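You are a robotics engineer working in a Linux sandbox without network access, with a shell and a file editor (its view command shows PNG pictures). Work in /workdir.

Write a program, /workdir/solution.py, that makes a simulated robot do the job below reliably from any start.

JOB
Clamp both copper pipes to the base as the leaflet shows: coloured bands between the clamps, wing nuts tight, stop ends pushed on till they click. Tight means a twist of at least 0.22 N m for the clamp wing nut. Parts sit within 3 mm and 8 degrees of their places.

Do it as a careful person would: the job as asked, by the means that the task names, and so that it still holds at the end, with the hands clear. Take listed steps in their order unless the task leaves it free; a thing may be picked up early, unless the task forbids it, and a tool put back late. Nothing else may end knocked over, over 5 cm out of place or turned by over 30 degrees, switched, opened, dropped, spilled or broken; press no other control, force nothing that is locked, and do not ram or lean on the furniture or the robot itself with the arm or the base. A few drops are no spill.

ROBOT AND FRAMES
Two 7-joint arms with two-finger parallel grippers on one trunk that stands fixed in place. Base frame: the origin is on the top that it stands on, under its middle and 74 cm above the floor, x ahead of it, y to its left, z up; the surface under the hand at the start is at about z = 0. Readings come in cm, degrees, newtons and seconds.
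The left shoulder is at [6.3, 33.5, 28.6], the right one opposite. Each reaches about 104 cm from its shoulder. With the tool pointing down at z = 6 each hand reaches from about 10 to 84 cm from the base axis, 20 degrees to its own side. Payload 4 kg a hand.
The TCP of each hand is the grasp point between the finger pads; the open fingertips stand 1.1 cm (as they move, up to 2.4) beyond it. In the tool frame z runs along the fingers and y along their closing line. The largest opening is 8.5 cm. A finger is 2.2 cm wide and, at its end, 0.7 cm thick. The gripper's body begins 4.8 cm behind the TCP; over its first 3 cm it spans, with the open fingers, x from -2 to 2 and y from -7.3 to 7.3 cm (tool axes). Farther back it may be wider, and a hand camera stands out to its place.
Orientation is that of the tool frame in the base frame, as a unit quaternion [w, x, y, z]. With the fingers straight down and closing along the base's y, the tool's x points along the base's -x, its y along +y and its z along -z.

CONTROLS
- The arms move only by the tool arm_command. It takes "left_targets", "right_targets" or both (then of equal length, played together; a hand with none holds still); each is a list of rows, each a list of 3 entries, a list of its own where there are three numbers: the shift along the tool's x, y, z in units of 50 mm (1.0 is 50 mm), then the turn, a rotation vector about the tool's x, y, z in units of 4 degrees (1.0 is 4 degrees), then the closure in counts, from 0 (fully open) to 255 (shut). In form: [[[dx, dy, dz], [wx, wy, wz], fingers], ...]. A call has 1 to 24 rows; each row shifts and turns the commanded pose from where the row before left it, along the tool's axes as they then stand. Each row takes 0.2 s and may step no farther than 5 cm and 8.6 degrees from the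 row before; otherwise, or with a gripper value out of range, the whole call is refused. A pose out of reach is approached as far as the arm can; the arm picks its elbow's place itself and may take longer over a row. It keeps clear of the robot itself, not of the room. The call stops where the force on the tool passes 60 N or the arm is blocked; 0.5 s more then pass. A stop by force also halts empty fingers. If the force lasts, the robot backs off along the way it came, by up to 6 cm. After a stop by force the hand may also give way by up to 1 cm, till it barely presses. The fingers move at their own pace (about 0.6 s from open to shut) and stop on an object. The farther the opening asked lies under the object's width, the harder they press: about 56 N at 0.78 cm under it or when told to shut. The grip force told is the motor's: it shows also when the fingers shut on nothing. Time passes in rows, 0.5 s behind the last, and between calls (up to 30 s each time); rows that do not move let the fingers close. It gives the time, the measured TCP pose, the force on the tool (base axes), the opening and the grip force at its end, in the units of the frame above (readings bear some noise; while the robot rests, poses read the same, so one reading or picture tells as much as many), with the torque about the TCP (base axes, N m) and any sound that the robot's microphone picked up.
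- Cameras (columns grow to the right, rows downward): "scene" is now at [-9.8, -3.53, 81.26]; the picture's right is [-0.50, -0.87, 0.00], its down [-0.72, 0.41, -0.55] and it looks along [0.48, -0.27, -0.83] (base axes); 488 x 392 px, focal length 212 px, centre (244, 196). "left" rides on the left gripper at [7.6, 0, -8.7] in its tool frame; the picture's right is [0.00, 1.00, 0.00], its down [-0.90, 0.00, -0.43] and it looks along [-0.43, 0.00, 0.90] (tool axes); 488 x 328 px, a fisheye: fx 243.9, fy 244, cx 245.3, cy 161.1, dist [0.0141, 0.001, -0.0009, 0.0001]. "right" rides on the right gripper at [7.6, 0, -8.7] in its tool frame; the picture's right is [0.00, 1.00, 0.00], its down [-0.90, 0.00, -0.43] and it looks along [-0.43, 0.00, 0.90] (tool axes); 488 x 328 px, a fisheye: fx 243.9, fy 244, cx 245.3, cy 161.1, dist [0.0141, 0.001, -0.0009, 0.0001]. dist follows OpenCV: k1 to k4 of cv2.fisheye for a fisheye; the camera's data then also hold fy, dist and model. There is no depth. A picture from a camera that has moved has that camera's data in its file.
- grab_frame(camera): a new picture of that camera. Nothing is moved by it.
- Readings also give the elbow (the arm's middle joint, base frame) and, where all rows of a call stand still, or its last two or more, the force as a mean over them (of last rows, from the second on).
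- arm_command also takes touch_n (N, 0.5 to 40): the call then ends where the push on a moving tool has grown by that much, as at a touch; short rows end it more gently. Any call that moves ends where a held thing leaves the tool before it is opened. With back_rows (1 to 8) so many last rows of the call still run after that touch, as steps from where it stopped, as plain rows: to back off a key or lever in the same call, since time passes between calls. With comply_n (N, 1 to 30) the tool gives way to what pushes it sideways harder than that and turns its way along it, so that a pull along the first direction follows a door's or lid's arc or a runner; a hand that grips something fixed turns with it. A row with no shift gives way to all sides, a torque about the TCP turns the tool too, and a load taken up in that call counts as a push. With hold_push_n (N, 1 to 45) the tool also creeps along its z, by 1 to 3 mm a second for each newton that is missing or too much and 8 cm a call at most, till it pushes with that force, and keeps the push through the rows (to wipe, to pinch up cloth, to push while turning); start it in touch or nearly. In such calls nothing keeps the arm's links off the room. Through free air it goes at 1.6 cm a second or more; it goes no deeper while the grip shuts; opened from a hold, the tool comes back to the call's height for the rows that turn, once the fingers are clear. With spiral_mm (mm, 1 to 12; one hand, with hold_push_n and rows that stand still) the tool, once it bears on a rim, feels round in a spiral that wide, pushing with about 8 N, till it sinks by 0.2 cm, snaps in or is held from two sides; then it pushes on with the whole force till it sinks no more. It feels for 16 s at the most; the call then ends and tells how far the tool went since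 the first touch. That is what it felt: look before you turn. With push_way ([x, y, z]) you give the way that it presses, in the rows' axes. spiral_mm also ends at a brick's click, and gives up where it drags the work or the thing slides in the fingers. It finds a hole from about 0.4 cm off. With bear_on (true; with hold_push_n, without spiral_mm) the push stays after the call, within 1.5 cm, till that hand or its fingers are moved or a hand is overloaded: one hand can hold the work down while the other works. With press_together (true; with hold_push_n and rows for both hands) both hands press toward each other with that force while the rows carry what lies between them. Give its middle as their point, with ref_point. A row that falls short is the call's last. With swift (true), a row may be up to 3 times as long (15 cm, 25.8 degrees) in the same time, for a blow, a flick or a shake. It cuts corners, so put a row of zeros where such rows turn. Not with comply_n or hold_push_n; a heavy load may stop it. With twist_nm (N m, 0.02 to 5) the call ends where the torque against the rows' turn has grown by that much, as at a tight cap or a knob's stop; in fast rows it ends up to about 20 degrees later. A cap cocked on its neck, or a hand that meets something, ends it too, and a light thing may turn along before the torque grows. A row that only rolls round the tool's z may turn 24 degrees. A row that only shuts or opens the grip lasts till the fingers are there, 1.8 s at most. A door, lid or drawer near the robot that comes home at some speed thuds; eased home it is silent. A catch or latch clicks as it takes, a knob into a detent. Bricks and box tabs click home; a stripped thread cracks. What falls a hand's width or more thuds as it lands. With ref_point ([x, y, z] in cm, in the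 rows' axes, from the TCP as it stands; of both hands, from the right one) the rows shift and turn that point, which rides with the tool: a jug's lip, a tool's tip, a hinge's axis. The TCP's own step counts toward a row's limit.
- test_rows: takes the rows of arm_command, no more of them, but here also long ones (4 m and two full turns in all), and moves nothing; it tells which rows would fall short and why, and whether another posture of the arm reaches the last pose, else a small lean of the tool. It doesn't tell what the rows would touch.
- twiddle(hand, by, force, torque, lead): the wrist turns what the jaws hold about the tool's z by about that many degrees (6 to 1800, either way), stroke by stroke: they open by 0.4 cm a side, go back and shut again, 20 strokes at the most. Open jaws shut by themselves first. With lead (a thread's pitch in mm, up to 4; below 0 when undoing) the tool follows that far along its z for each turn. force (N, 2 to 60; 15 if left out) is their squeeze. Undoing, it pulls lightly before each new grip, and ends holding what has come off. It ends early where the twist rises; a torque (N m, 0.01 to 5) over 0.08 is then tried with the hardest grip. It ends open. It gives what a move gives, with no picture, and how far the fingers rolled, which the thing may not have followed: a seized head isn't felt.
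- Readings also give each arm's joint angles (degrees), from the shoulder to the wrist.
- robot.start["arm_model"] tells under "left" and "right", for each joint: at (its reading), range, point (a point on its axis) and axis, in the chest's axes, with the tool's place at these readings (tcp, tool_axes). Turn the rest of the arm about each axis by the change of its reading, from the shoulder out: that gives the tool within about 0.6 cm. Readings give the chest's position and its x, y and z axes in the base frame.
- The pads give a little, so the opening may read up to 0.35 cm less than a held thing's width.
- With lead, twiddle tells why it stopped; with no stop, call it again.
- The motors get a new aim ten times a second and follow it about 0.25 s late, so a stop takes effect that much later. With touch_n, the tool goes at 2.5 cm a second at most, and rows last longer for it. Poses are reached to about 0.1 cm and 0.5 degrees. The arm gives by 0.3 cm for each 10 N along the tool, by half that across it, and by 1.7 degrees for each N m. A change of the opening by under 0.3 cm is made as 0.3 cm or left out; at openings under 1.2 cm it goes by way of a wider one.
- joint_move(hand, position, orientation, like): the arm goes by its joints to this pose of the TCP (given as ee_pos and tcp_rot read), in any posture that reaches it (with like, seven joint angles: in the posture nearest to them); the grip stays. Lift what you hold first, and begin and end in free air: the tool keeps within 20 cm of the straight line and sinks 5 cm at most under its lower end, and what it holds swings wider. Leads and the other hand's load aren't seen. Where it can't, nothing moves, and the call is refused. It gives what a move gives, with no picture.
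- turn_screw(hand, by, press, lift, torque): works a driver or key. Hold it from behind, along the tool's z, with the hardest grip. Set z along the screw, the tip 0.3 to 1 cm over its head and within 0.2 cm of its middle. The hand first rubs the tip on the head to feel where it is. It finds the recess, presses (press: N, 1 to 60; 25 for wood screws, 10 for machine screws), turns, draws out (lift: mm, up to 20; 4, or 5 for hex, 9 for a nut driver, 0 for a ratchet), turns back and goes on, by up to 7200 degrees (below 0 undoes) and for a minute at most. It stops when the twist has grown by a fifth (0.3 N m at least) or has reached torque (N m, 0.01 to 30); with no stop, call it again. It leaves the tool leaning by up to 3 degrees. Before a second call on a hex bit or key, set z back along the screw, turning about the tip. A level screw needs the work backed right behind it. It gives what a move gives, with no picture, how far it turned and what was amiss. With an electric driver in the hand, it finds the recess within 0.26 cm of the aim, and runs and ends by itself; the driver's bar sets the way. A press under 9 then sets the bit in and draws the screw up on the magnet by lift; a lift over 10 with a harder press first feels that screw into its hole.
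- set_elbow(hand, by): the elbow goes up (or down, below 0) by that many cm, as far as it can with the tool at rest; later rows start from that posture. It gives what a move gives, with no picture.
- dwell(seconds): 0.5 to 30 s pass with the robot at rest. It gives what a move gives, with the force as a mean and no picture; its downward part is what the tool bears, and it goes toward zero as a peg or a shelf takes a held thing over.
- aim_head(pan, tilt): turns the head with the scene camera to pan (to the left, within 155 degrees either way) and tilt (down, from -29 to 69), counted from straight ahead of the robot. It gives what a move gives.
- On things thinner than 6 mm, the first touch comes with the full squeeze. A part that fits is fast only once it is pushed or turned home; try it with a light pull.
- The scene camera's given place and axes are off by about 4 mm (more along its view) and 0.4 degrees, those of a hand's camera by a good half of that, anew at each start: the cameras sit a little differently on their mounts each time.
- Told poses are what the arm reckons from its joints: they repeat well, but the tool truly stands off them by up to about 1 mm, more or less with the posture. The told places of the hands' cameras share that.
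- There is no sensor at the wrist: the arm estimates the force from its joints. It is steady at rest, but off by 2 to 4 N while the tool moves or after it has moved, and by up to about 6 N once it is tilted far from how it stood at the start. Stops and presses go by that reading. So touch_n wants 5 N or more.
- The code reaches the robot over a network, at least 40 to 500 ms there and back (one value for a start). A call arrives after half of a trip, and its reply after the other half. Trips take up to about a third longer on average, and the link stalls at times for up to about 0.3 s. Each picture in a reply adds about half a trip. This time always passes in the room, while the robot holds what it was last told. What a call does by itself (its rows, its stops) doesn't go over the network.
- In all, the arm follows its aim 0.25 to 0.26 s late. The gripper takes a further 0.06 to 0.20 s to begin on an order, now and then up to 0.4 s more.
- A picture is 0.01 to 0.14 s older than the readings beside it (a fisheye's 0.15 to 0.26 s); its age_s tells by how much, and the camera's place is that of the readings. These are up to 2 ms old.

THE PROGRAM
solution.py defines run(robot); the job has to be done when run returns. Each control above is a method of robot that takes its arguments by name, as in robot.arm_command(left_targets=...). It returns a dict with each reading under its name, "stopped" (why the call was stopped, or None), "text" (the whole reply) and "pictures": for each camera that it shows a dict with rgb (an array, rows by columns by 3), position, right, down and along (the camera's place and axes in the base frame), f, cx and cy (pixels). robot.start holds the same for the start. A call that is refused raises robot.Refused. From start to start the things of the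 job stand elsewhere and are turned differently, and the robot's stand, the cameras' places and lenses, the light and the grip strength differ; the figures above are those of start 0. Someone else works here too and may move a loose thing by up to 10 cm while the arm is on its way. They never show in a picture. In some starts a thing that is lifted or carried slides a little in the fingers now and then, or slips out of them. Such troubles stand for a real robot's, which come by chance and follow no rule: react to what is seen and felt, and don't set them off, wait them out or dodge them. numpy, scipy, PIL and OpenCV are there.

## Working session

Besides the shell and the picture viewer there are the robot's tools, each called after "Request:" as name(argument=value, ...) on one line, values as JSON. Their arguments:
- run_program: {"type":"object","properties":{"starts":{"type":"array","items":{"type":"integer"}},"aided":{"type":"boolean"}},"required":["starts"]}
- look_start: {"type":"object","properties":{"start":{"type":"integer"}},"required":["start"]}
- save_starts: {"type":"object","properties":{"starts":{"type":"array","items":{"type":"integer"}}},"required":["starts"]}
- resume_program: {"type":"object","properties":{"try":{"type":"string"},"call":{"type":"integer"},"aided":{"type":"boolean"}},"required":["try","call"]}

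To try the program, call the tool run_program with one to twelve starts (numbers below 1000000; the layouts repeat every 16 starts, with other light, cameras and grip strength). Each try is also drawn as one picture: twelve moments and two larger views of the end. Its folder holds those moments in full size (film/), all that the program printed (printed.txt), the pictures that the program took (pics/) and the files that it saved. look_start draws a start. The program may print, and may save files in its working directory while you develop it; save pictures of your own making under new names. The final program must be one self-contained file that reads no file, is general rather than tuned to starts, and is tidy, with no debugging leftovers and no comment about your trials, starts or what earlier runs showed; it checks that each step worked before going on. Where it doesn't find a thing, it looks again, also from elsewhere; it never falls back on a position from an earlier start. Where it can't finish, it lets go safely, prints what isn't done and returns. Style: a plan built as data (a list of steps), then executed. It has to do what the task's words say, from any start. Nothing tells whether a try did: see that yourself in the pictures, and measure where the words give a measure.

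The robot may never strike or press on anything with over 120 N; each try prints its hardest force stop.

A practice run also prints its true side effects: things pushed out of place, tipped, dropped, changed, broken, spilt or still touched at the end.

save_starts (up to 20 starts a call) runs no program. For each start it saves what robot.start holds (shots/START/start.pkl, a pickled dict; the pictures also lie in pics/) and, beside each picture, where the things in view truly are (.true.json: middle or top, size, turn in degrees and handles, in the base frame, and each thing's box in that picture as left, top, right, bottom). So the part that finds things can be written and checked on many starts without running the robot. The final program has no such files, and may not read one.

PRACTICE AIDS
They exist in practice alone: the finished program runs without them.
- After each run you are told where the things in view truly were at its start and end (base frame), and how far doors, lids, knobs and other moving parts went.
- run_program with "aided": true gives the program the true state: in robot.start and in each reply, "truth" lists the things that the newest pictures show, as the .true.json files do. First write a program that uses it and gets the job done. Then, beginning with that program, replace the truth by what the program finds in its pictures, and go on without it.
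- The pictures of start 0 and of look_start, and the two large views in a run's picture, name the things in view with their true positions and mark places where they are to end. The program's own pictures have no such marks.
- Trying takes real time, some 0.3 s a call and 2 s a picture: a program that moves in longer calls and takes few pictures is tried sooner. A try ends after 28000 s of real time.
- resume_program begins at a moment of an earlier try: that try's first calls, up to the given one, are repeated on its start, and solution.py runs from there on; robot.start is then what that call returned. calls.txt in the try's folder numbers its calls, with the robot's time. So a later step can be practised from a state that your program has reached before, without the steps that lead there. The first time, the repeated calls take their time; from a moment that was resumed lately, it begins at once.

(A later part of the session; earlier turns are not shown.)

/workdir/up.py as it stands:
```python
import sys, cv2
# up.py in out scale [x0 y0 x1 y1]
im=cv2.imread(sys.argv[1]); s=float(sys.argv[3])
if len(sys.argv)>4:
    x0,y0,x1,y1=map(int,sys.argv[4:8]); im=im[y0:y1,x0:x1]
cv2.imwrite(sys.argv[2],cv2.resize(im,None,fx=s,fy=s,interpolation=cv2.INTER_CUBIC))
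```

View /workdir/v/a.png

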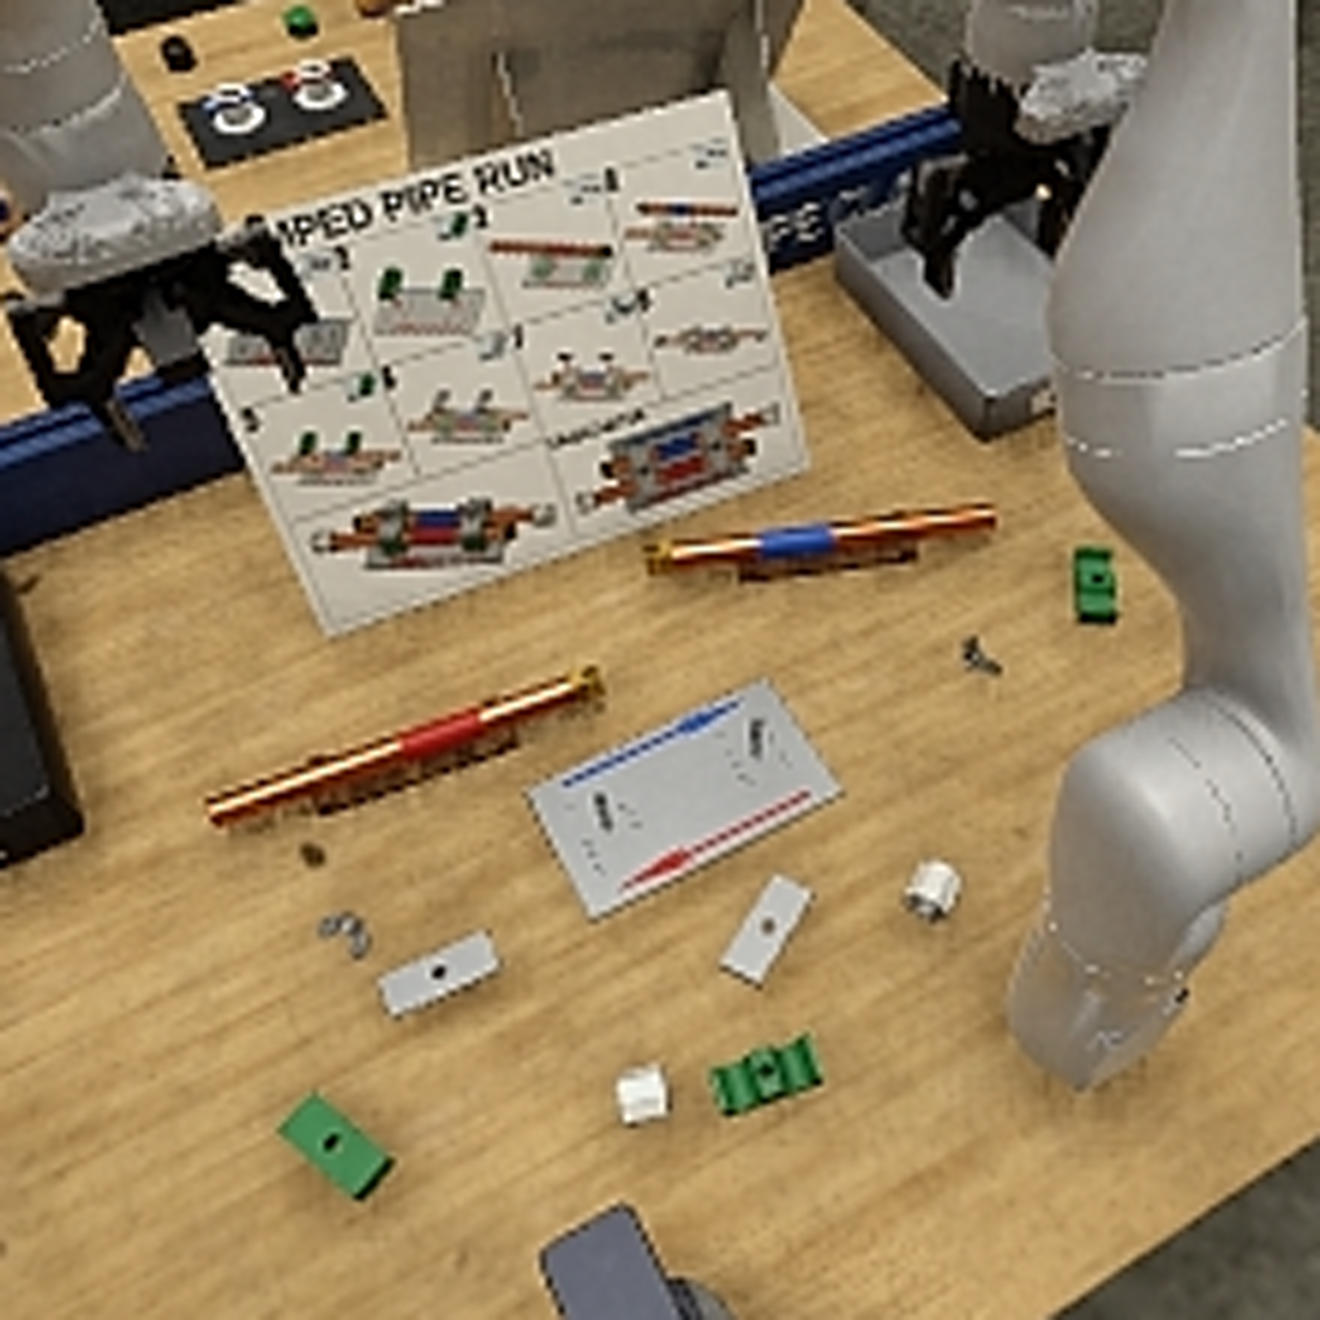

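View /workdir/v/all0.png

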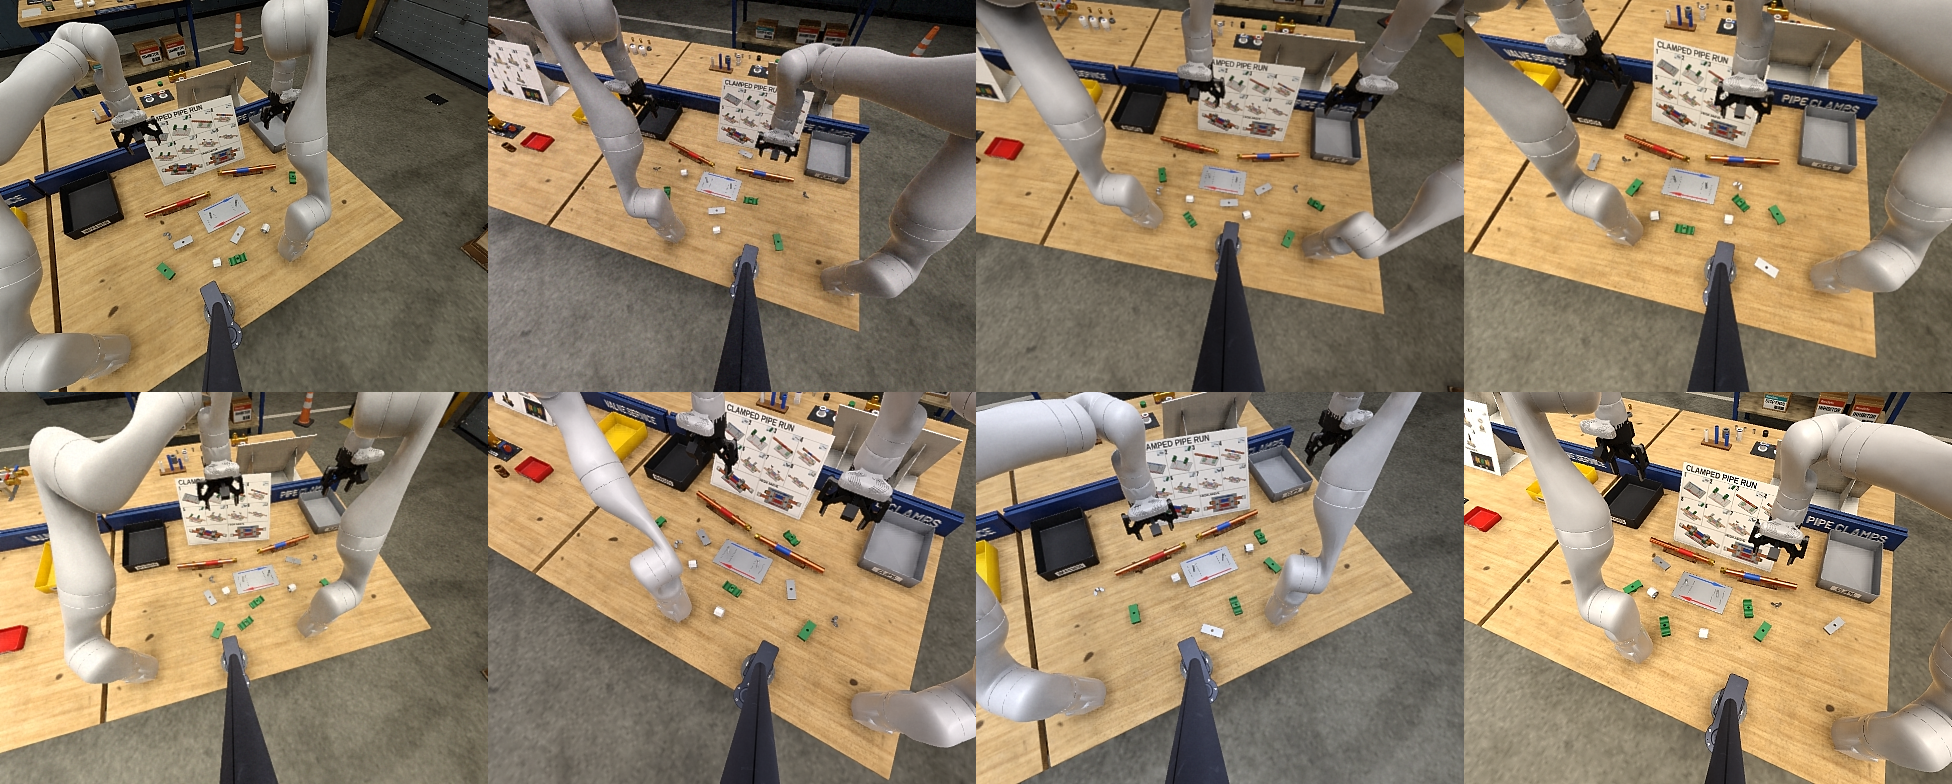

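View /workdir/v/all1.png

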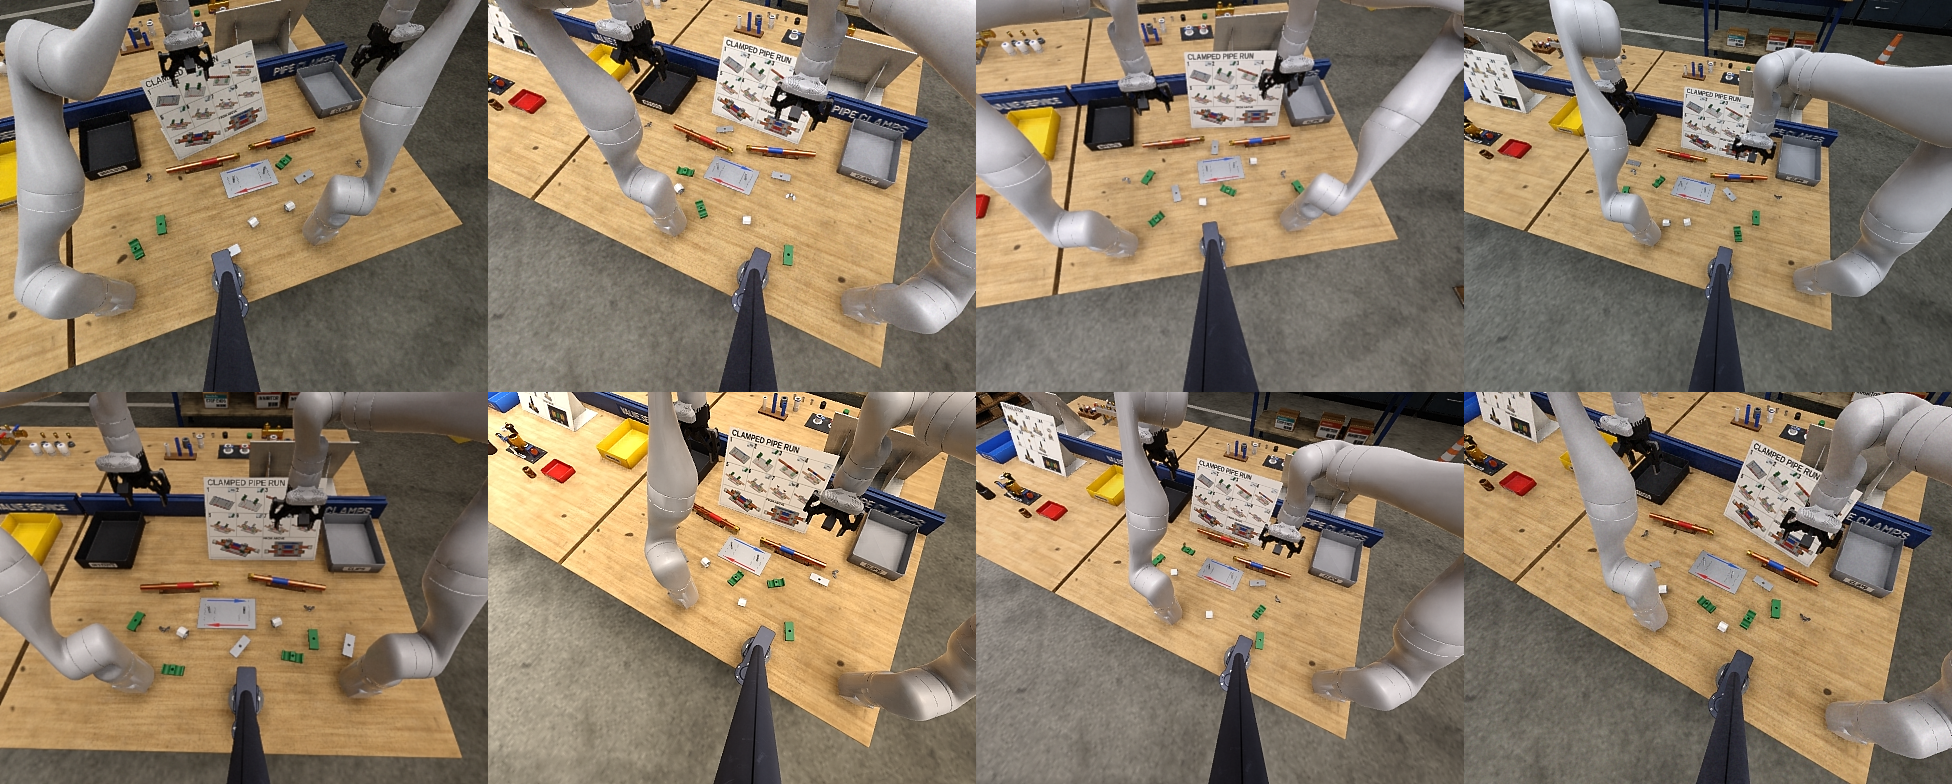

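```bash
cd /workdir; python3 - <<'E'
import json,pickle
for s in [0,1,3,6,9,13]:
    T={}
    for c in ['scene','left','right']:
        for t in json.load(open(f'shots/{s}/pics/000_{c}.true.json'))['things']:
            T[(t['name'],tuple(t['centre']))]=t
    print('start',s)
    for k in sorted(T): 
        t=T[k]; print('  ',t['name'],t['centre'],t['size'],t['yaw'],t['tilt'],t['foot_top_z'],[ (a,t[a]) for a in t if a not in('name','centre','size','yaw','tilt','foot_top_z','box')])
for s in range(16):
    st=pickle.load(open(f'shots/{s}/start.pkl','rb'))
    print(s,st['left_ee_pos'],st['left_tcp_rot'],st['right_ee_pos'],st['right_tcp_rot'],st['head pan, tilt'],st['chest position'],st['pictures']['scene']['position'],st['pictures']['scene']['f'],st['pictures']['left']['f'],st['pictures']['right']['f'], st['left_joint angles'], st['right_joint angles'])
E
```

```text
start 0
   blue banded pipe [47.8, -38.0, 1.9] [2.5, 2.9, 28.6] -110.0 90 [0.6, 3.1] []
   blue pipe holder [47.7, -38.3, 0.8] [15.0, 4.4, 1.6] -110.0 0 [0.0, 1.6] []
   clamp cover plate [20.8, -18.2, 0.5] [3.0, 7.5, 1.0] 31.0 0 [0.0, 1.1] []
   clamp cover plate [28.6, 2.2, 0.5] [3.0, 7.5, 1.0] -2.0 0 [0.0, 1.1] []
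   clamp shell [12.1, -13.3, 0.9] [3.0, 6.7, 1.8] 170.0 0 [0.0, 1.8] []
   clamp shell [15.3, -42.8, 0.9] [3.0, 6.7, 1.8] -63.0 180 [0.0, 1.8] []
   clamp shell [21.2, 11.6, 0.9] [3.0, 6.7, 1.8] -66.0 180 [0.0, 1.8] []
   clamp shell [33.4, -55.0, 0.9] [3.0, 6.7, 1.8] -123.0 0 [0.0, 1.8] []
   clamp wing nut [32.3, -43.1, 0.6] [3.9, 1.6, 2.2] 5.0 113 [-0.5, 1.8] []
   clamp wing nut [34.5, 6.7, 0.6] [3.9, 1.6, 2.2] -150.0 113 [-0.5, 1.8] []
   grey parts bin [64.0, -66.0, 3.0] [20.0, 26.0, 6.0] -90.0 0 [0.0, 6.0] []
   pipe run leaflet [67.2, -21.6, 13.3] [42.0, 19.3, 26.5] -94.0 0 [0.0, 26.5] []
   pipe stop end [14.6, -5.9, 1.5] [3.0, 3.0, 2.8] 73.0 90 [0.0, 3.1] []
   pipe stop end [17.3, -29.1, 1.5] [3.0, 3.0, 2.8] 124.0 90 [0.0, 3.1] []
   red banded pipe [45.6, -2.4, 1.9] [2.5, 2.9, 28.6] -96.0 90 [0.6, 3.1] []
   red pipe holder [45.6, -2.1, 0.8] [15.0, 4.4, 1.6] -96.0 0 [0.0, 1.6] []
start 1
   black parts bin [64.0, 70.0, 3.0] [20.0, 26.0, 6.0] -90.0 0 [0.0, 6.0] []
   blue banded pipe [44.9, 2.6, 1.9] [2.5, 2.9, 28.6] -87.0 90 [0.6, 3.1] []
   blue pipe holder [44.9, 2.3, 0.8] [15.0, 4.4, 1.6] -87.0 0 [0.0, 1.6] []
   clamp base [33.0, 22.0, 2.8] [20.0, 11.6, 5.6] -90.0 0 [0.0, 5.6] []
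   clamp cover plate [20.1, 18.8, 0.5] [3.0, 7.5, 1.0] -159.0 0 [0.0, 1.1] []
   clamp cover plate [55.4, 14.7, 0.5] [3.0, 7.5, 1.0] 166.0 0 [0.0, 1.1] []
   clamp shell [14.1, -10.2, 0.9] [3.0, 6.7, 1.8] -67.0 180 [0.0, 1.8] []
   clamp shell [14.7, 54.8, 0.9] [3.0, 6.7, 1.8] -65.0 180 [0.0, 1.8] []
   clamp shell [21.7, 44.3, 0.9] [3.0, 6.7, 1.8] 112.0 0 [0.0, 1.8] []
   clamp shell [29.5, 5.3, 0.9] [3.0, 6.7, 1.8] 7.0 0 [0.0, 1.8] []
   clamp wing nut [33.3, 55.6, 0.6] [3.9, 1.6, 2.2] 112.0 113 [-0.5, 1.8] []
   clamp wing nut [39.9, -18.6, 0.6] [3.9, 1.6, 2.2] 36.0 113 [-0.5, 1.8] []
   pipe stop end [11.4, 15.7, 1.5] [3.0, 3.0, 2.8] 116.0 90 [0.0, 3.1] []
   pipe stop end [34.4, 40.7, 1.5] [3.0, 3.0, 2.8] 116.0 90 [0.0, 3.1] []
   red banded pipe [46.3, 41.9, 1.9] [2.5, 2.9, 28.6] -105.0 90 [0.6, 3.1] []
   red pipe holder [46.4, 42.2, 0.8] [15.0, 4.4, 1.6] -105.0 0 [0.0, 1.6] []
start 3
   blue banded pipe [42.4, 0.3, 1.9] [2.5, 2.9, 28.6] -81.0 90 [0.6, 3.1] []
   blue pipe holder [42.5, 0.0, 0.8] [15.0, 4.4, 1.6] -81.0 0 [0.0, 1.6] []
   clamp base [28.0, 17.0, 2.8] [20.0, 11.6, 5.6] -90.0 0 [0.0, 5.6] []
   clamp cover plate [4.6, -14.4, 0.5] [3.0, 7.5, 1.0] 159.0 0 [0.0, 1.1] []
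   clamp cover plate [29.3, 56.5, 0.5] [3.0, 7.5, 1.0] 93.0 0 [0.0, 1.1] []
   clamp shell [10.9, 14.7, 0.9] [3.0, 6.7, 1.8] 4.0 0 [0.0, 1.8] []
   clamp shell [22.1, 37.1, 0.9] [3.0, 6.7, 1.8] -109.0 180 [0.0, 1.8] []
   clamp shell [23.3, -15.6, 0.9] [3.0, 6.7, 1.8] -51.0 180 [0.0, 1.8] []
   clamp shell [24.9, -2.5, 0.9] [3.0, 6.7, 1.8] -37.0 0 [0.0, 1.8] []
   clamp wing nut [31.9, -0.3, 0.6] [3.9, 1.6, 2.2] -114.0 113 [-0.5, 1.8] []
   clamp wing nut [33.3, 44.9, 0.6] [3.9, 1.6, 2.2] 77.0 113 [-0.5, 1.8] []
   pipe run leaflet [61.3, 19.3, 13.3] [42.0, 19.3, 26.5] -97.0 0 [0.0, 26.5] []
   pipe stop end [13.1, 25.9, 1.5] [3.0, 3.0, 2.8] 112.0 90 [0.0, 3.1] []
   pipe stop end [17.5, 0.6, 1.5] [3.0, 3.0, 2.8] 94.0 90 [0.0, 3.1] []
   red banded pipe [40.4, 34.4, 1.9] [2.5, 2.9, 28.6] -101.0 90 [0.6, 3.1] []
   red pipe holder [40.5, 34.7, 0.8] [15.0, 4.4, 1.6] -101.0 0 [0.0, 1.6] []
start 6
   blue banded pipe [47.4, -32.6, 1.9] [2.5, 2.9, 28.6] -86.0 90 [0.6, 3.1] []
   blue pipe holder [47.4, -32.9, 0.8] [15.0, 4.4, 1.6] -86.0 0 [0.0, 1.6] []
   clamp base [33.0, -18.0, 2.8] [20.0, 11.6, 5.6] -90.0 0 [0.0, 5.6] []
   clamp cover plate [8.9, -9.1, 0.5] [3.0, 7.5, 1.0] -41.0 0 [0.0, 1.1] []
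   clamp cover plate [13.8, -45.0, 0.5] [3.0, 7.5, 1.0] 110.0 0 [0.0, 1.1] []
   clamp shell [13.8, -20.4, 0.9] [3.0, 6.7, 1.8] 85.0 0 [0.0, 1.8] []
   clamp shell [23.0, -40.4, 0.9] [3.0, 6.7, 1.8] -74.0 180 [0.0, 1.8] []
   clamp shell [25.5, 13.4, 0.9] [3.0, 6.7, 1.8] -96.0 180 [0.0, 1.8] []
   clamp shell [36.8, -42.7, 0.9] [3.0, 6.7, 1.8] -91.0 0 [0.0, 1.8] []
   clamp wing nut [23.4, -55.1, 0.6] [3.9, 1.6, 2.2] 25.0 113 [-0.5, 1.8] []
   clamp wing nut [39.6, 23.2, 0.6] [3.9, 1.6, 2.2] -77.0 113 [-0.5, 1.8] []
   grey parts bin [64.0, -66.0, 3.0] [20.0, 26.0, 6.0] -90.0 0 [0.0, 6.0] []
   pipe stop end [32.6, -4.5, 1.5] [3.0, 3.0, 2.8] 93.0 90 [0.0, 3.1] []
   pipe stop end [33.5, -35.6, 1.5] [3.0, 3.0, 2.8] 80.0 90 [0.0, 3.1] []
   red banded pipe [44.2, 1.2, 1.9] [2.5, 2.9, 28.6] -87.0 90 [0.6, 3.1] []
   red pipe holder [44.1, 1.5, 0.8] [15.0, 4.4, 1.6] -87.0 0 [0.0, 1.6] []
start 9
   blue banded pipe [50.9, 7.7, 1.9] [2.5, 2.9, 28.6] -73.0 90 [0.6, 3.1] []
   blue pipe holder [51.0, 7.4, 0.8] [15.0, 4.4, 1.6] -73.0 0 [0.0, 1.6] []
   clamp base [33.0, 22.0, 2.8] [20.0, 11.6, 5.6] -90.0 0 [0.0, 5.6] []
   clamp cover plate [40.2, 3.6, 0.5] [3.0, 7.5, 1.0] -171.0 0 [0.0, 1.1] []
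   clamp cover plate [53.0, 34.2, 0.5] [3.0, 7.5, 1.0] 30.0 0 [0.0, 1.1] []
   clamp shell [11.5, -8.6, 0.9] [3.0, 6.7, 1.8] -75.0 180 [0.0, 1.8] []
   clamp shell [12.6, 49.8, 0.9] [3.0, 6.7, 1.8] -124.0 180 [0.0, 1.8] []
   clamp shell [14.7, 26.2, 0.9] [3.0, 6.7, 1.8] -45.0 0 [0.0, 1.8] []
   clamp shell [26.6, 39.5, 0.9] [3.0, 6.7, 1.8] -168.0 0 [0.0, 1.8] []
   clamp wing nut [33.2, -2.8, 0.6] [3.9, 1.6, 2.2] -86.0 113 [-0.5, 1.8] []
   clamp wing nut [41.7, 66.8, 0.6] [3.9, 1.6, 2.2] 160.0 113 [-0.5, 1.8] []
   pipe run leaflet [68.5, 22.7, 13.3] [42.0, 19.3, 26.5] -92.0 0 [0.0, 26.5] []
   pipe stop end [17.1, 9.0, 1.5] [3.0, 3.0, 2.8] 108.0 90 [0.0, 3.1] []
   pipe stop end [18.6, 37.8, 1.5] [3.0, 3.0, 2.8] 61.0 90 [0.0, 3.1] []
   red banded pipe [43.8, 40.4, 1.9] [2.5, 2.9, 28.6] -94.0 90 [0.6, 3.1] []
   red pipe holder [43.8, 40.7, 0.8] [15.0, 4.4, 1.6] -94.0 0 [0.0, 1.6] []
start 13
   blue banded pipe [42.9, 4.9, 1.9] [2.5, 2.9, 28.6] -88.0 90 [0.6, 3.1] []
   blue pipe holder [43.0, 4.6, 0.8] [15.0, 4.4, 1.6] -88.0 0 [0.0, 1.6] []
   clamp base [33.0, 22.0, 2.8] [20.0, 11.6, 5.6] -90.0 0 [0.0, 5.6] []
   clamp cover plate [19.8, 44.8, 0.5] [3.0, 7.5, 1.0] 149.0 0 [0.0, 1.1] []
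   clamp cover plate [37.4, -9.4, 0.5] [3.0, 7.5, 1.0] -180.0 0 [0.0, 1.1] []
   clamp shell [9.1, 45.6, 0.9] [3.0, 6.7, 1.8] -73.0 180 [0.0, 1.8] []
   clamp shell [12.6, -7.3, 0.9] [3.0, 6.7, 1.8] -63.0 180 [0.0, 1.8] []
   clamp shell [21.7, 19.9, 0.9] [3.0, 6.7, 1.8] 75.0 0 [0.0, 1.8] []
   clamp shell [27.6, 5.0, 0.9] [3.0, 6.7, 1.8] -143.0 0 [0.0, 1.8] []
   clamp wing nut [31.2, 55.2, 1.1] [3.9, 1.6, 2.2] -86.0 0 [0.0, 2.2] []
   clamp wing nut [43.2, -14.2, 0.6] [3.9, 1.6, 2.2] 3.0 113 [-0.5, 1.8] []
   pipe run leaflet [62.7, 25.6, 13.3] [42.0, 19.3, 26.5] -84.0 0 [0.0, 26.5] []
   pipe stop end [13.9, 12.6, 1.5] [3.0, 3.0, 2.8] 101.0 90 [0.0, 3.1] []
   pipe stop end [21.6, 34.1, 1.5] [3.0, 3.0, 2.8] 71.0 90 [0.0, 3.1] []
   red banded pipe [43.3, 43.8, 1.9] [2.5, 2.9, 28.6] -95.0 90 [0.6, 3.1] []
   red pipe holder [43.3, 44.1, 0.8] [15.0, 4.4, 1.6] -95.0 0 [0.0, 1.6] []
0 [54.35, -0.66, 29.17] [0.0, 0.0, 1.0, 0.0] [47.88, -51.72, 23.81] [0.002, 0.0, 1.0, 0.001] [-29.7, 56.4] [-0.0, 0.0, 28.58] [-9.8  -3.53 81.26] 211.5 243.9 243.9 [28.6, 41.7, -15.2, 49.5, 10.0, 89.8, 139.9] [0.8, 26.2, 37.7, 90.5, -17.0, 69.0, -139.9]
1 [43.44, 56.43, 25.62] [0.0, 0.001, 1.0, 0.0] [37.57, 0.73, 24.63] [0.001, 0.0, 1.0, 0.0] [17.0, 62.8] [-0.0, -0.0, 28.58] [-9.89  1.87 80.5 ] 190.0 243.9 243.9 [-12.9, 21.6, 27.4, 91.3, -10.3, 69.7, -137.7] [47.2, 23.7, 0.7, 87.9, -0.2, 68.4, 133.5]
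2 [42.8, 16.77, 28.08] [0.0, 0.0, 1.0, 0.0] [45.73, -29.4, 28.58] [0.0, 0.0, 1.0, 0.0] [10.5, 68.8] [-0.02, 0.0, 28.59] [-10.46   1.03  79.89] 195.1 243.9 243.9 [-4.5, 18.4, -37.7, 93.6, 11.7, 72.0, 144.5] [-44.1, 39.2, -86.6, 93.0, 39.3, 85.5, 134.9]
3 [40.41, 44.8, 30.53] [0.0, 0.0, 1.0, 0.0] [37.46, 3.29, 29.92] [0.0, 0.0, 1.0, 0.0] [12.9, 65.4] [0.02, 0.0, 28.58] [-10.08   1.35  80.23] 239.2 243.9 243.9 [5.8, 8.6, 29.2, 98.5, -4.3, 74.1, -155.7] [48.7, 24.1, -0.3, 77.1, 0.1, 78.8, 131.0]
4 [45.27, -7.9, 34.65] [0.0, 0.0, 1.0, -0.001] [44.45, -50.1, 32.66] [0.0, 0.0, 1.0, 0.0] [-14.6, 62.8] [0.01, 0.01, 28.57] [-9.82 -1.61 80.5 ] 194.9 243.9 243.9 [47.6, 37.1, 3.9, 46.6, -2.4, 96.4, 135.2] [11.1, 18.7, 49.4, 86.1, -14.3, 81.7, -141.1]
5 [40.32, 36.4, 30.91] [-0.001, 0.0, 1.0, -0.001] [37.58, -1.43, 32.85] [0.001, 0.0, 1.0, 0.001] [28.3, 65.4] [-0.01, 0.01, 28.57] [-10.65   2.88  80.22] 246.9 243.9 243.9 [116.4, -48.4, 68.1, 101.4, 44.4, 98.2, 130.4] [45.6, 18.7, 1.2, 79.8, -0.4, 81.4, 135.5]
6 [37.49, -3.73, 23.76] [0.001, 0.0, 1.0, 0.0] [41.12, -62.95, 27.38] [0.0, 0.0, 1.0, 0.0] [-24.2, 65.4] [0.01, 0.01, 28.57] [-10.46  -2.49  80.23] 238.9 243.9 243.9 [39.4, 28.0, -15.4, 83.9, 7.7, 69.1, 124.1] [-33.9, 22.4, 9.9, 84.7, -4.0, 73.3, -135.7]
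7 [44.86, 50.03, 34.13] [0.0, 0.0, 1.0, -0.001] [37.56, 2.21, 25.87] [0.0, 0.001, 1.0, 0.001] [22.3, 58.9] [-0.0, -0.0, 28.58] [-9.66  2.61 80.96] 251.7 243.9 243.9 [-1.0, 16.5, 31.6, 82.7, -8.6, 83.4, -147.4] [47.9, 24.6, -0.2, 84.0, 0.1, 71.4, 131.9]
8 [54.01, -6.51, 30.85] [0.001, -0.001, 1.0, 0.0] [44.3, -62.43, 27.05] [0.0, 0.0, 1.0, 0.0] [-18.2, 64.2] [-0.01, 0.01, 28.57] [-10.09  -1.94  80.36] 240.8 243.9 243.9 [40.5, 47.5, 4.0, 33.6, -2.9, 98.8, 141.7] [-27.4, 25.6, 16.0, 80.9, -7.1, 74.6, -136.1]
9 [37.02, 50.58, 34.09] [0.0, 0.0, 1.0, 0.0] [37.24, 5.24, 33.34] [-0.001, 0.0, 1.0, 0.001] [24.3, 64.9] [-0.01, -0.02, 28.58] [-10.4    2.52  80.28] 230.2 243.9 243.9 [-1.0, 6.4, 32.9, 94.3, -3.5, 80.3, -145.7] [52.4, 25.3, 3.1, 68.9, -1.4, 85.8, 130.5]
10 [44.1, 13.22, 27.33] [0.001, 0.0, 1.0, 0.0] [45.41, -29.9, 26.72] [-0.001, 0.003, 1.0, 0.0] [-8.8, 68.6] [0.01, -0.01, 28.56] [-10.41  -0.87  79.89] 201.6 243.9 243.9 [4.3, 21.6, -32.6, 89.9, 12.1, 72.0, 141.1] [-45.1, 41.4, -87.6, 95.9, 41.6, 84.0, 132.7]
11 [50.18, 57.47, 24.95] [0.001, 0.0, 1.0, 0.0] [37.64, -0.66, 26.14] [0.001, 0.0, 1.0, 0.0] [16.2, 62.0] [0.0, 0.0, 28.59] [-9.77  1.8  80.6 ] 187.2 243.9 243.9 [-8.4, 31.4, 34.7, 79.3, -17.9, 74.8, -136.1] [45.3, 21.8, -0.4, 87.8, 0.2, 70.4, 134.3]
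12 [46.51, 28.2, 33.06] [0.0, 0.0, 1.0, 0.0] [44.08, -13.08, 26.84] [0.0, 0.0, 1.0, 0.0] [1.1, 59.1] [0.01, 0.02, 28.58] [-9.16  0.13 80.94] 250.1 243.9 243.9 [-34.2, 23.2, -60.4, 85.2, 20.1, 83.3, 153.4] [2.2, 22.6, -36.3, 90.3, 13.9, 71.6, 139.2]
13 [43.31, 45.37, 30.56] [0.0, 0.0, 1.0, 0.0] [37.58, -0.33, 28.23] [0.001, 0.0, 1.0, 0.001] [29.5, 67.5] [0.0, -0.0, 28.57] [-10.95   2.86  80.01] 217.5 243.9 243.9 [32.9, 21.5, 72.3, 94.4, -20.8, 79.4, -137.9] [44.3, 21.2, -2.1, 84.8, 0.7, 73.9, 133.6]
14 [46.36, 52.64, 33.78] [0.0, 0.001, 1.0, 0.0] [37.54, 1.94, 23.99] [-0.001, 0.0, 1.0, 0.0] [24.6, 63.3] [-0.0, 0.01, 28.59] [-10.24   2.64  80.45] 190.8 243.9 243.9 [9.7, 24.5, 56.4, 79.1, -20.2, 86.9, -134.6] [46.6, 25.3, -1.7, 86.6, 0.7, 68.2, 131.6]
15 [40.61, 53.43, 29.77] [0.0, 0.0, 1.0, 0.0] [37.63, -0.65, 27.29] [0.002, 0.0, 1.0, 0.0] [28.5, 63.4] [-0.0, -0.0, 28.56] [-10.45   3.02  80.44] 240.9 243.9 243.9 [-4.6, 14.7, 33.8, 93.3, -8.4, 74.5, -140.2] [44.2, 21.3, -2.0, 86.4, 1.0, 72.2, 133.6]
```

Request:
look_start(start=12)

```text
t: 0.0
left_ee_pos: [46.51, 28.2, 33.06]
left_tcp_rot: [0.0, 0.0, 1.0, 0.0]
left_wrist_force: [0.0, 0.0, 0.0]
left_ft_torque: [0.0, 0.0, 0.0]
left_opening: 8.52
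left_grasp_force: 0.1
left_joint angles: [-34.2, 23.2, -60.4, 85.2, 20.1, 83.3, 153.4]
left_elbow: [18.81, 42.7, 67.51]
right_ee_pos: [44.08, -13.08, 26.84]
right_tcp_rot: [0.0, 0.0, 1.0, 0.0]
right_wrist_force: [0.0, 0.0, 0.0]
right_ft_torque: [0.0, 0.0, 0.0]
right_opening: 8.52
right_grasp_force: 0.1
right_joint angles: [2.2, 22.6, -36.3, 90.3, 13.9, 71.6, 139.2]
right_elbow: [21.89, -33.02, 67.6]
chest position: [0.01, 0.02, 28.58]
chest axes: [[1.0, 0.0, 0.0], [0.0, 1.0, 0.0], [0.0, 0.0, 1.0]]
head pan, tilt: [1.1, 59.1]
pictures: runs/002_start12/pics/000_scene.png, runs/002_start12/pics/000_right.png, runs/002_start12/pics/000_left.png
```

```bash
cd /workdir; ls -R runs; python3 up.py runs/002_start12/pics/000_scene.png v/a.png 3; python3 up.py shots/12/pics/000_scene.png v/b.png 10 195 75 330 180
```

```text
runs:
002_start12

runs/002_start12:
pics

runs/002_start12/pics:
000_left.json
000_left.png
000_right.json
000_right.png
000_scene.json
000_scene.png
```

View /workdir/v/a.png

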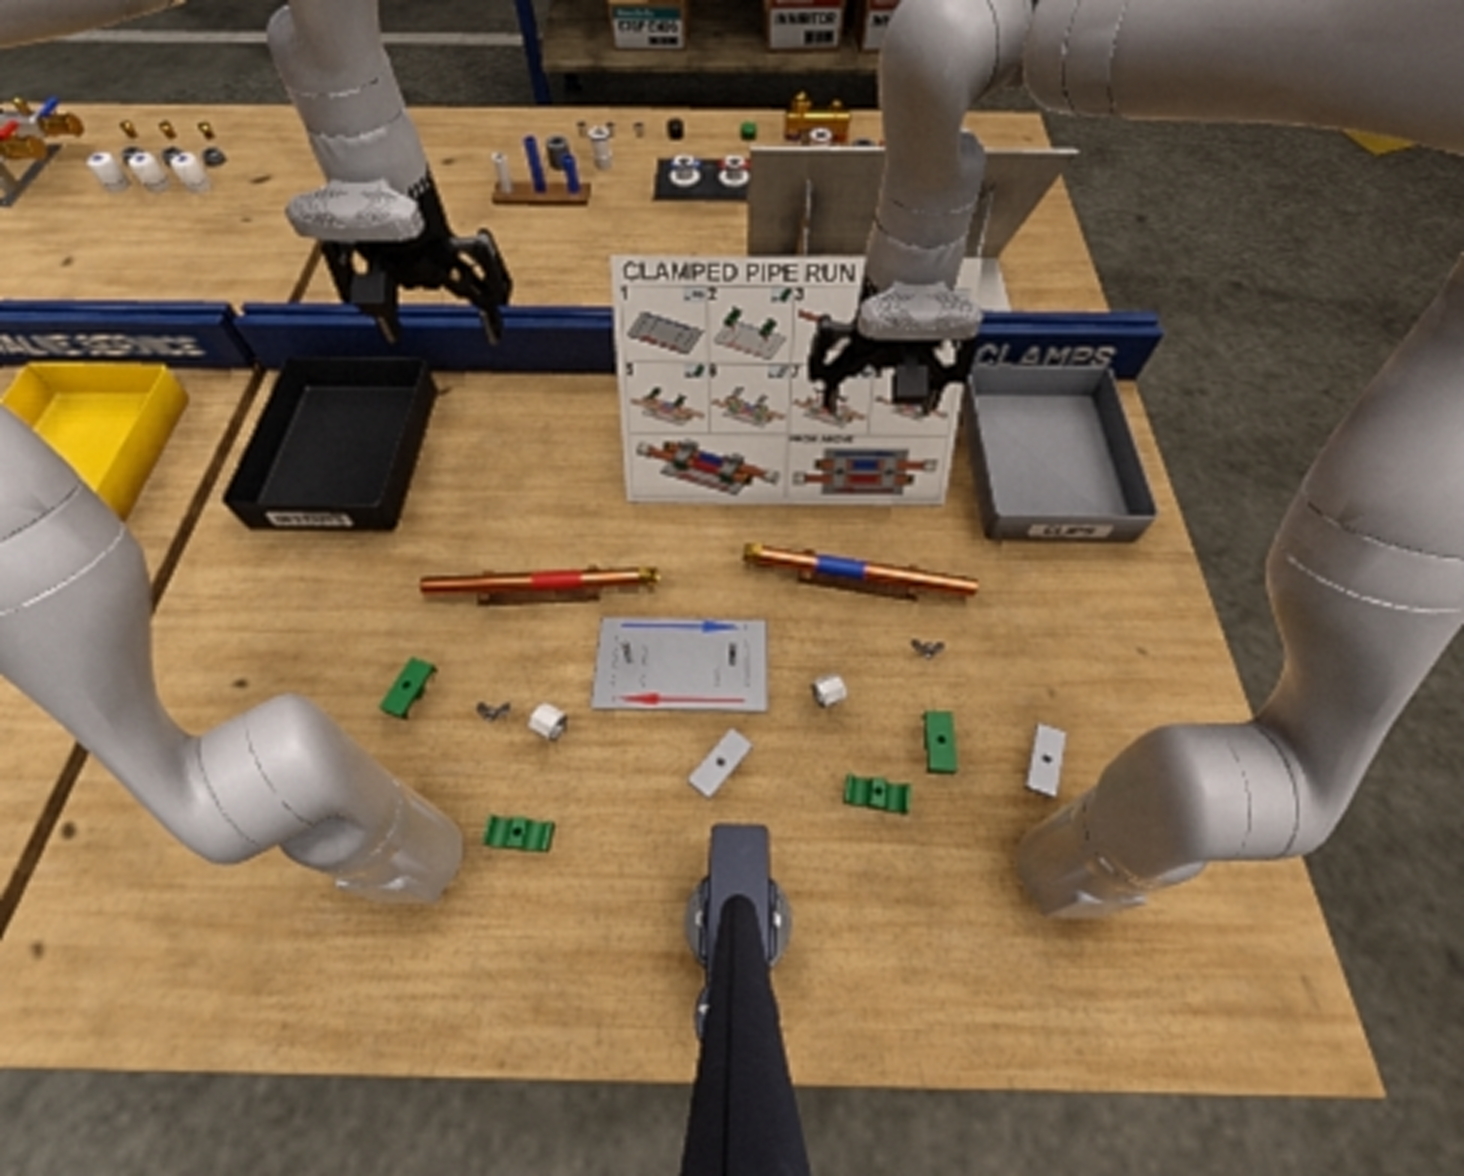

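View /workdir/v/b.png

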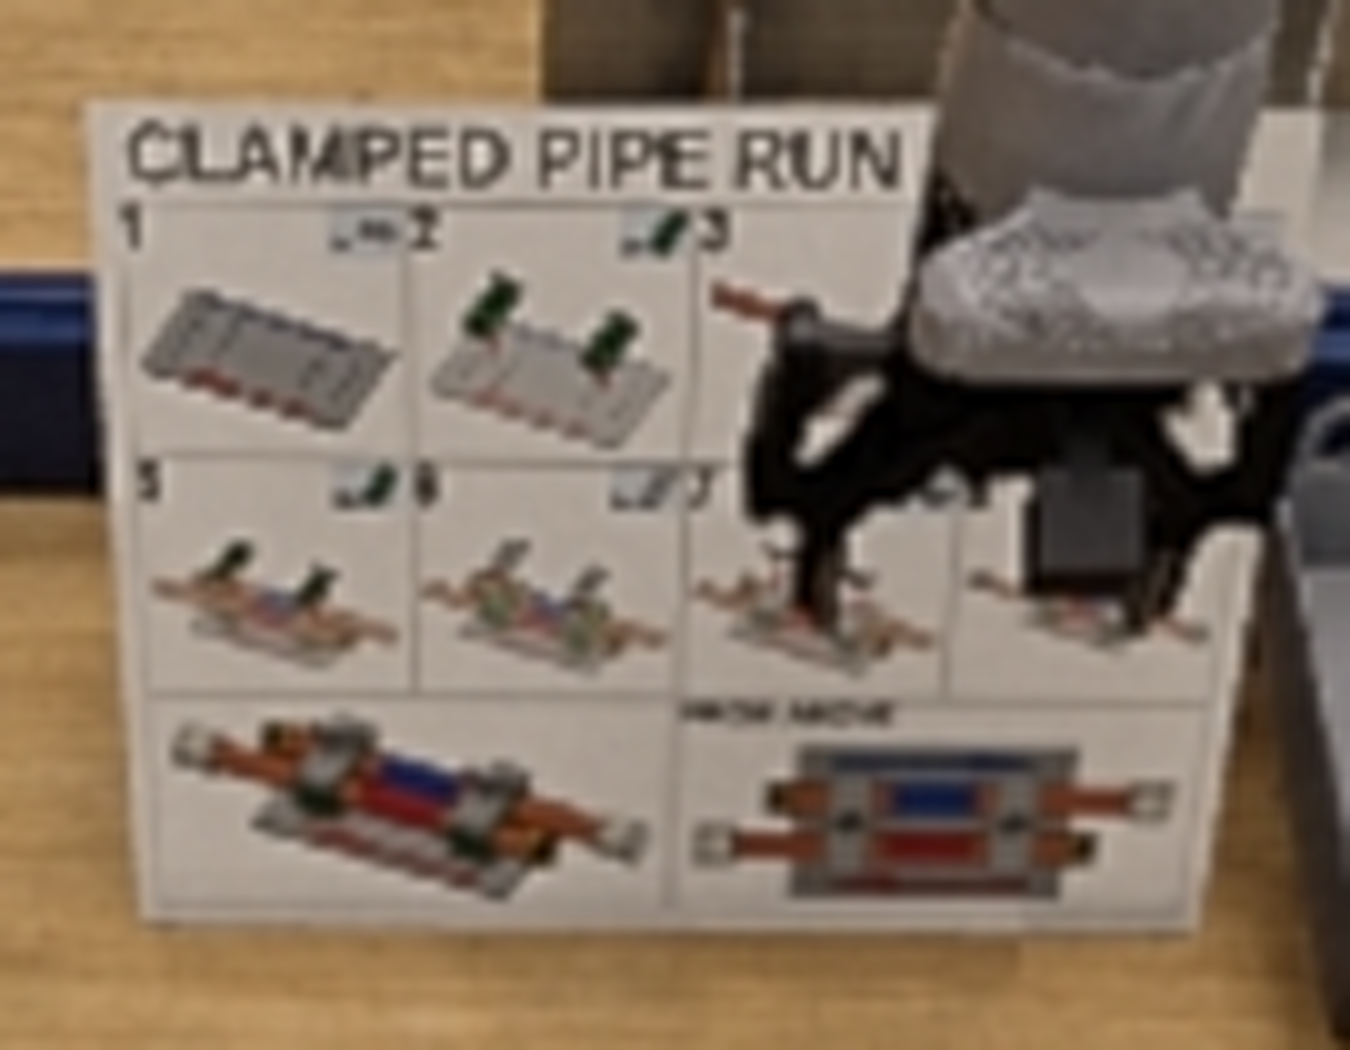

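```bash
mkdir -p /workdir/dev; cd /workdir; cat > dev/lib0.py <<'E'
import numpy as np, cv2, pickle, time
from scipy.spatial.transform import Rotation as Rot

def qmat(q):
    return Rot.from_quat([q[1], q[2], q[3], q[0]]).as_matrix()
def matq(R):
    x, y, z, w = Rot.from_matrix(R).as_quat()
    return [float(w), float(x), float(y), float(z)]
def rz(d): return Rot.from_euler('z', d, degrees=True).as_matrix()
def ry(d): return Rot.from_euler('y', d, degrees=True).as_matrix()
def rx(d): return Rot.from_euler('x', d, degrees=True).as_matrix()
DOWN = np.diag([-1., 1., -1.])
CAM = np.array([7.6, 0, -8.7]); CAMZ = np.array([-0.432, 0, 0.902])

class Bot:
    def __init__(s, robot):
        s.r = robot; s.last = robot.start; s.g = {'left': 0, 'right': 0}; s.log = []
    def pose(s, h):
        return np.array(s.last[h + '_ee_pos'], float), qmat(s.last[h + '_tcp_rot'])
    def call(s, name, **k):
        s.last = getattr(s.r, name)(**k)
        return s.last
    def rows(s, h, p, R, step=4.0, ang=8.0, g=None, frm=None):
        p0, R0 = frm or s.pose(h)
        rv = Rot.from_matrix(R0.T @ R).as_rotvec()
        n = int(max(1, np.ceil(np.linalg.norm(p - p0) / step), np.ceil(np.degrees(np.linalg.norm(rv)) / ang)))
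        out = []; Rc = R0
        dR = Rot.from_rotvec(rv / n).as_matrix()
        for i in range(n):
            d = Rc.T @ ((p - p0) / n)
            out.append([[float(v) for v in d / 5], [float(v) for v in np.degrees(rv / n) / 4], int(s.g[h] if g is None else g)])
            Rc = Rc @ dR
        return out
    def move(s, h, p, R=None, g=None, step=4.0, **k):
        if R is None: R = s.pose(h)[1]
        if g is not None: s.g[h] = g
        rows = s.rows(h, np.array(p, float), R, step)
        for i in range(0, len(rows), 24):
            s.call('arm_command', **{h + '_targets': rows[i:i + 24]}, **k)
            if s.last['stopped']: print('STOP', s.last['stopped']); break
        q, Q = s.pose(h)
        print(h, 't', s.last['t'], 'err', np.round(q - p, 2), round(np.degrees(Rot.from_matrix(Q.T @ R).magnitude()), 2), 'F', s.last[h + '_wrist_force'], 'open', s.last[h+'_opening'], s.last[h+'_grasp_force'], s.last[h + '_joint angles'])
        return s.last
    def look(s, h, target, R, dist):
        p = np.array(target, float) - R @ (CAM + CAMZ * dist)
        return s.move(h, p, R)
    def grab(s, cam, tag=''):
        r = s.r.grab_frame(camera=cam)
        s.log.append((tag, cam, r['pictures'][cam], s.last['text'], r.get('truth')))
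        return r
    def save(s):
        pickle.dump(s.log, open('log.pkl', 'wb'))
E
cat > dev/e1.py <<'E'
def run(robot):
    b = Bot(robot)
    print(robot.start.keys()); print(robot.start.get('truth'))
    t0=time.time()
    r = b.move('left', [40, -5, 30], DOWN)
    print(r['text']); print(r.keys(), r['pictures'].keys(), time.time()-t0)
    R = ry(-35) @ DOWN
    for z, x in ((19, 68.5), (12, 64.5), (5,60.5)):
        ys = (-7, -17, -27, -37)
        for y in (ys if z != 12 else ys[::-1]):
            b.look('left', [x, y, z], R, 19 if z>6 else 21)
            r=b.grab('left', 'leaf')
    print(r['text'], r.keys(), time.time()-t0)
    b.move('left', [40, -5, 25], DOWN)
    for tgt, d in (([33, -18, 2], 22), ([33,-12,3], 18), ([33,-24,3], 18), ([34.5, 6.7, .6], 15), ([28.6, 2.2, .5], 15), ([21.2, 11.6, 1], 15)):
        b.look('left', tgt, DOWN, d)
        b.grab('left', 'part')
    b.save()
E
cat dev/lib0.py dev/e1.py > solution.py
```

```text
(no output)
```

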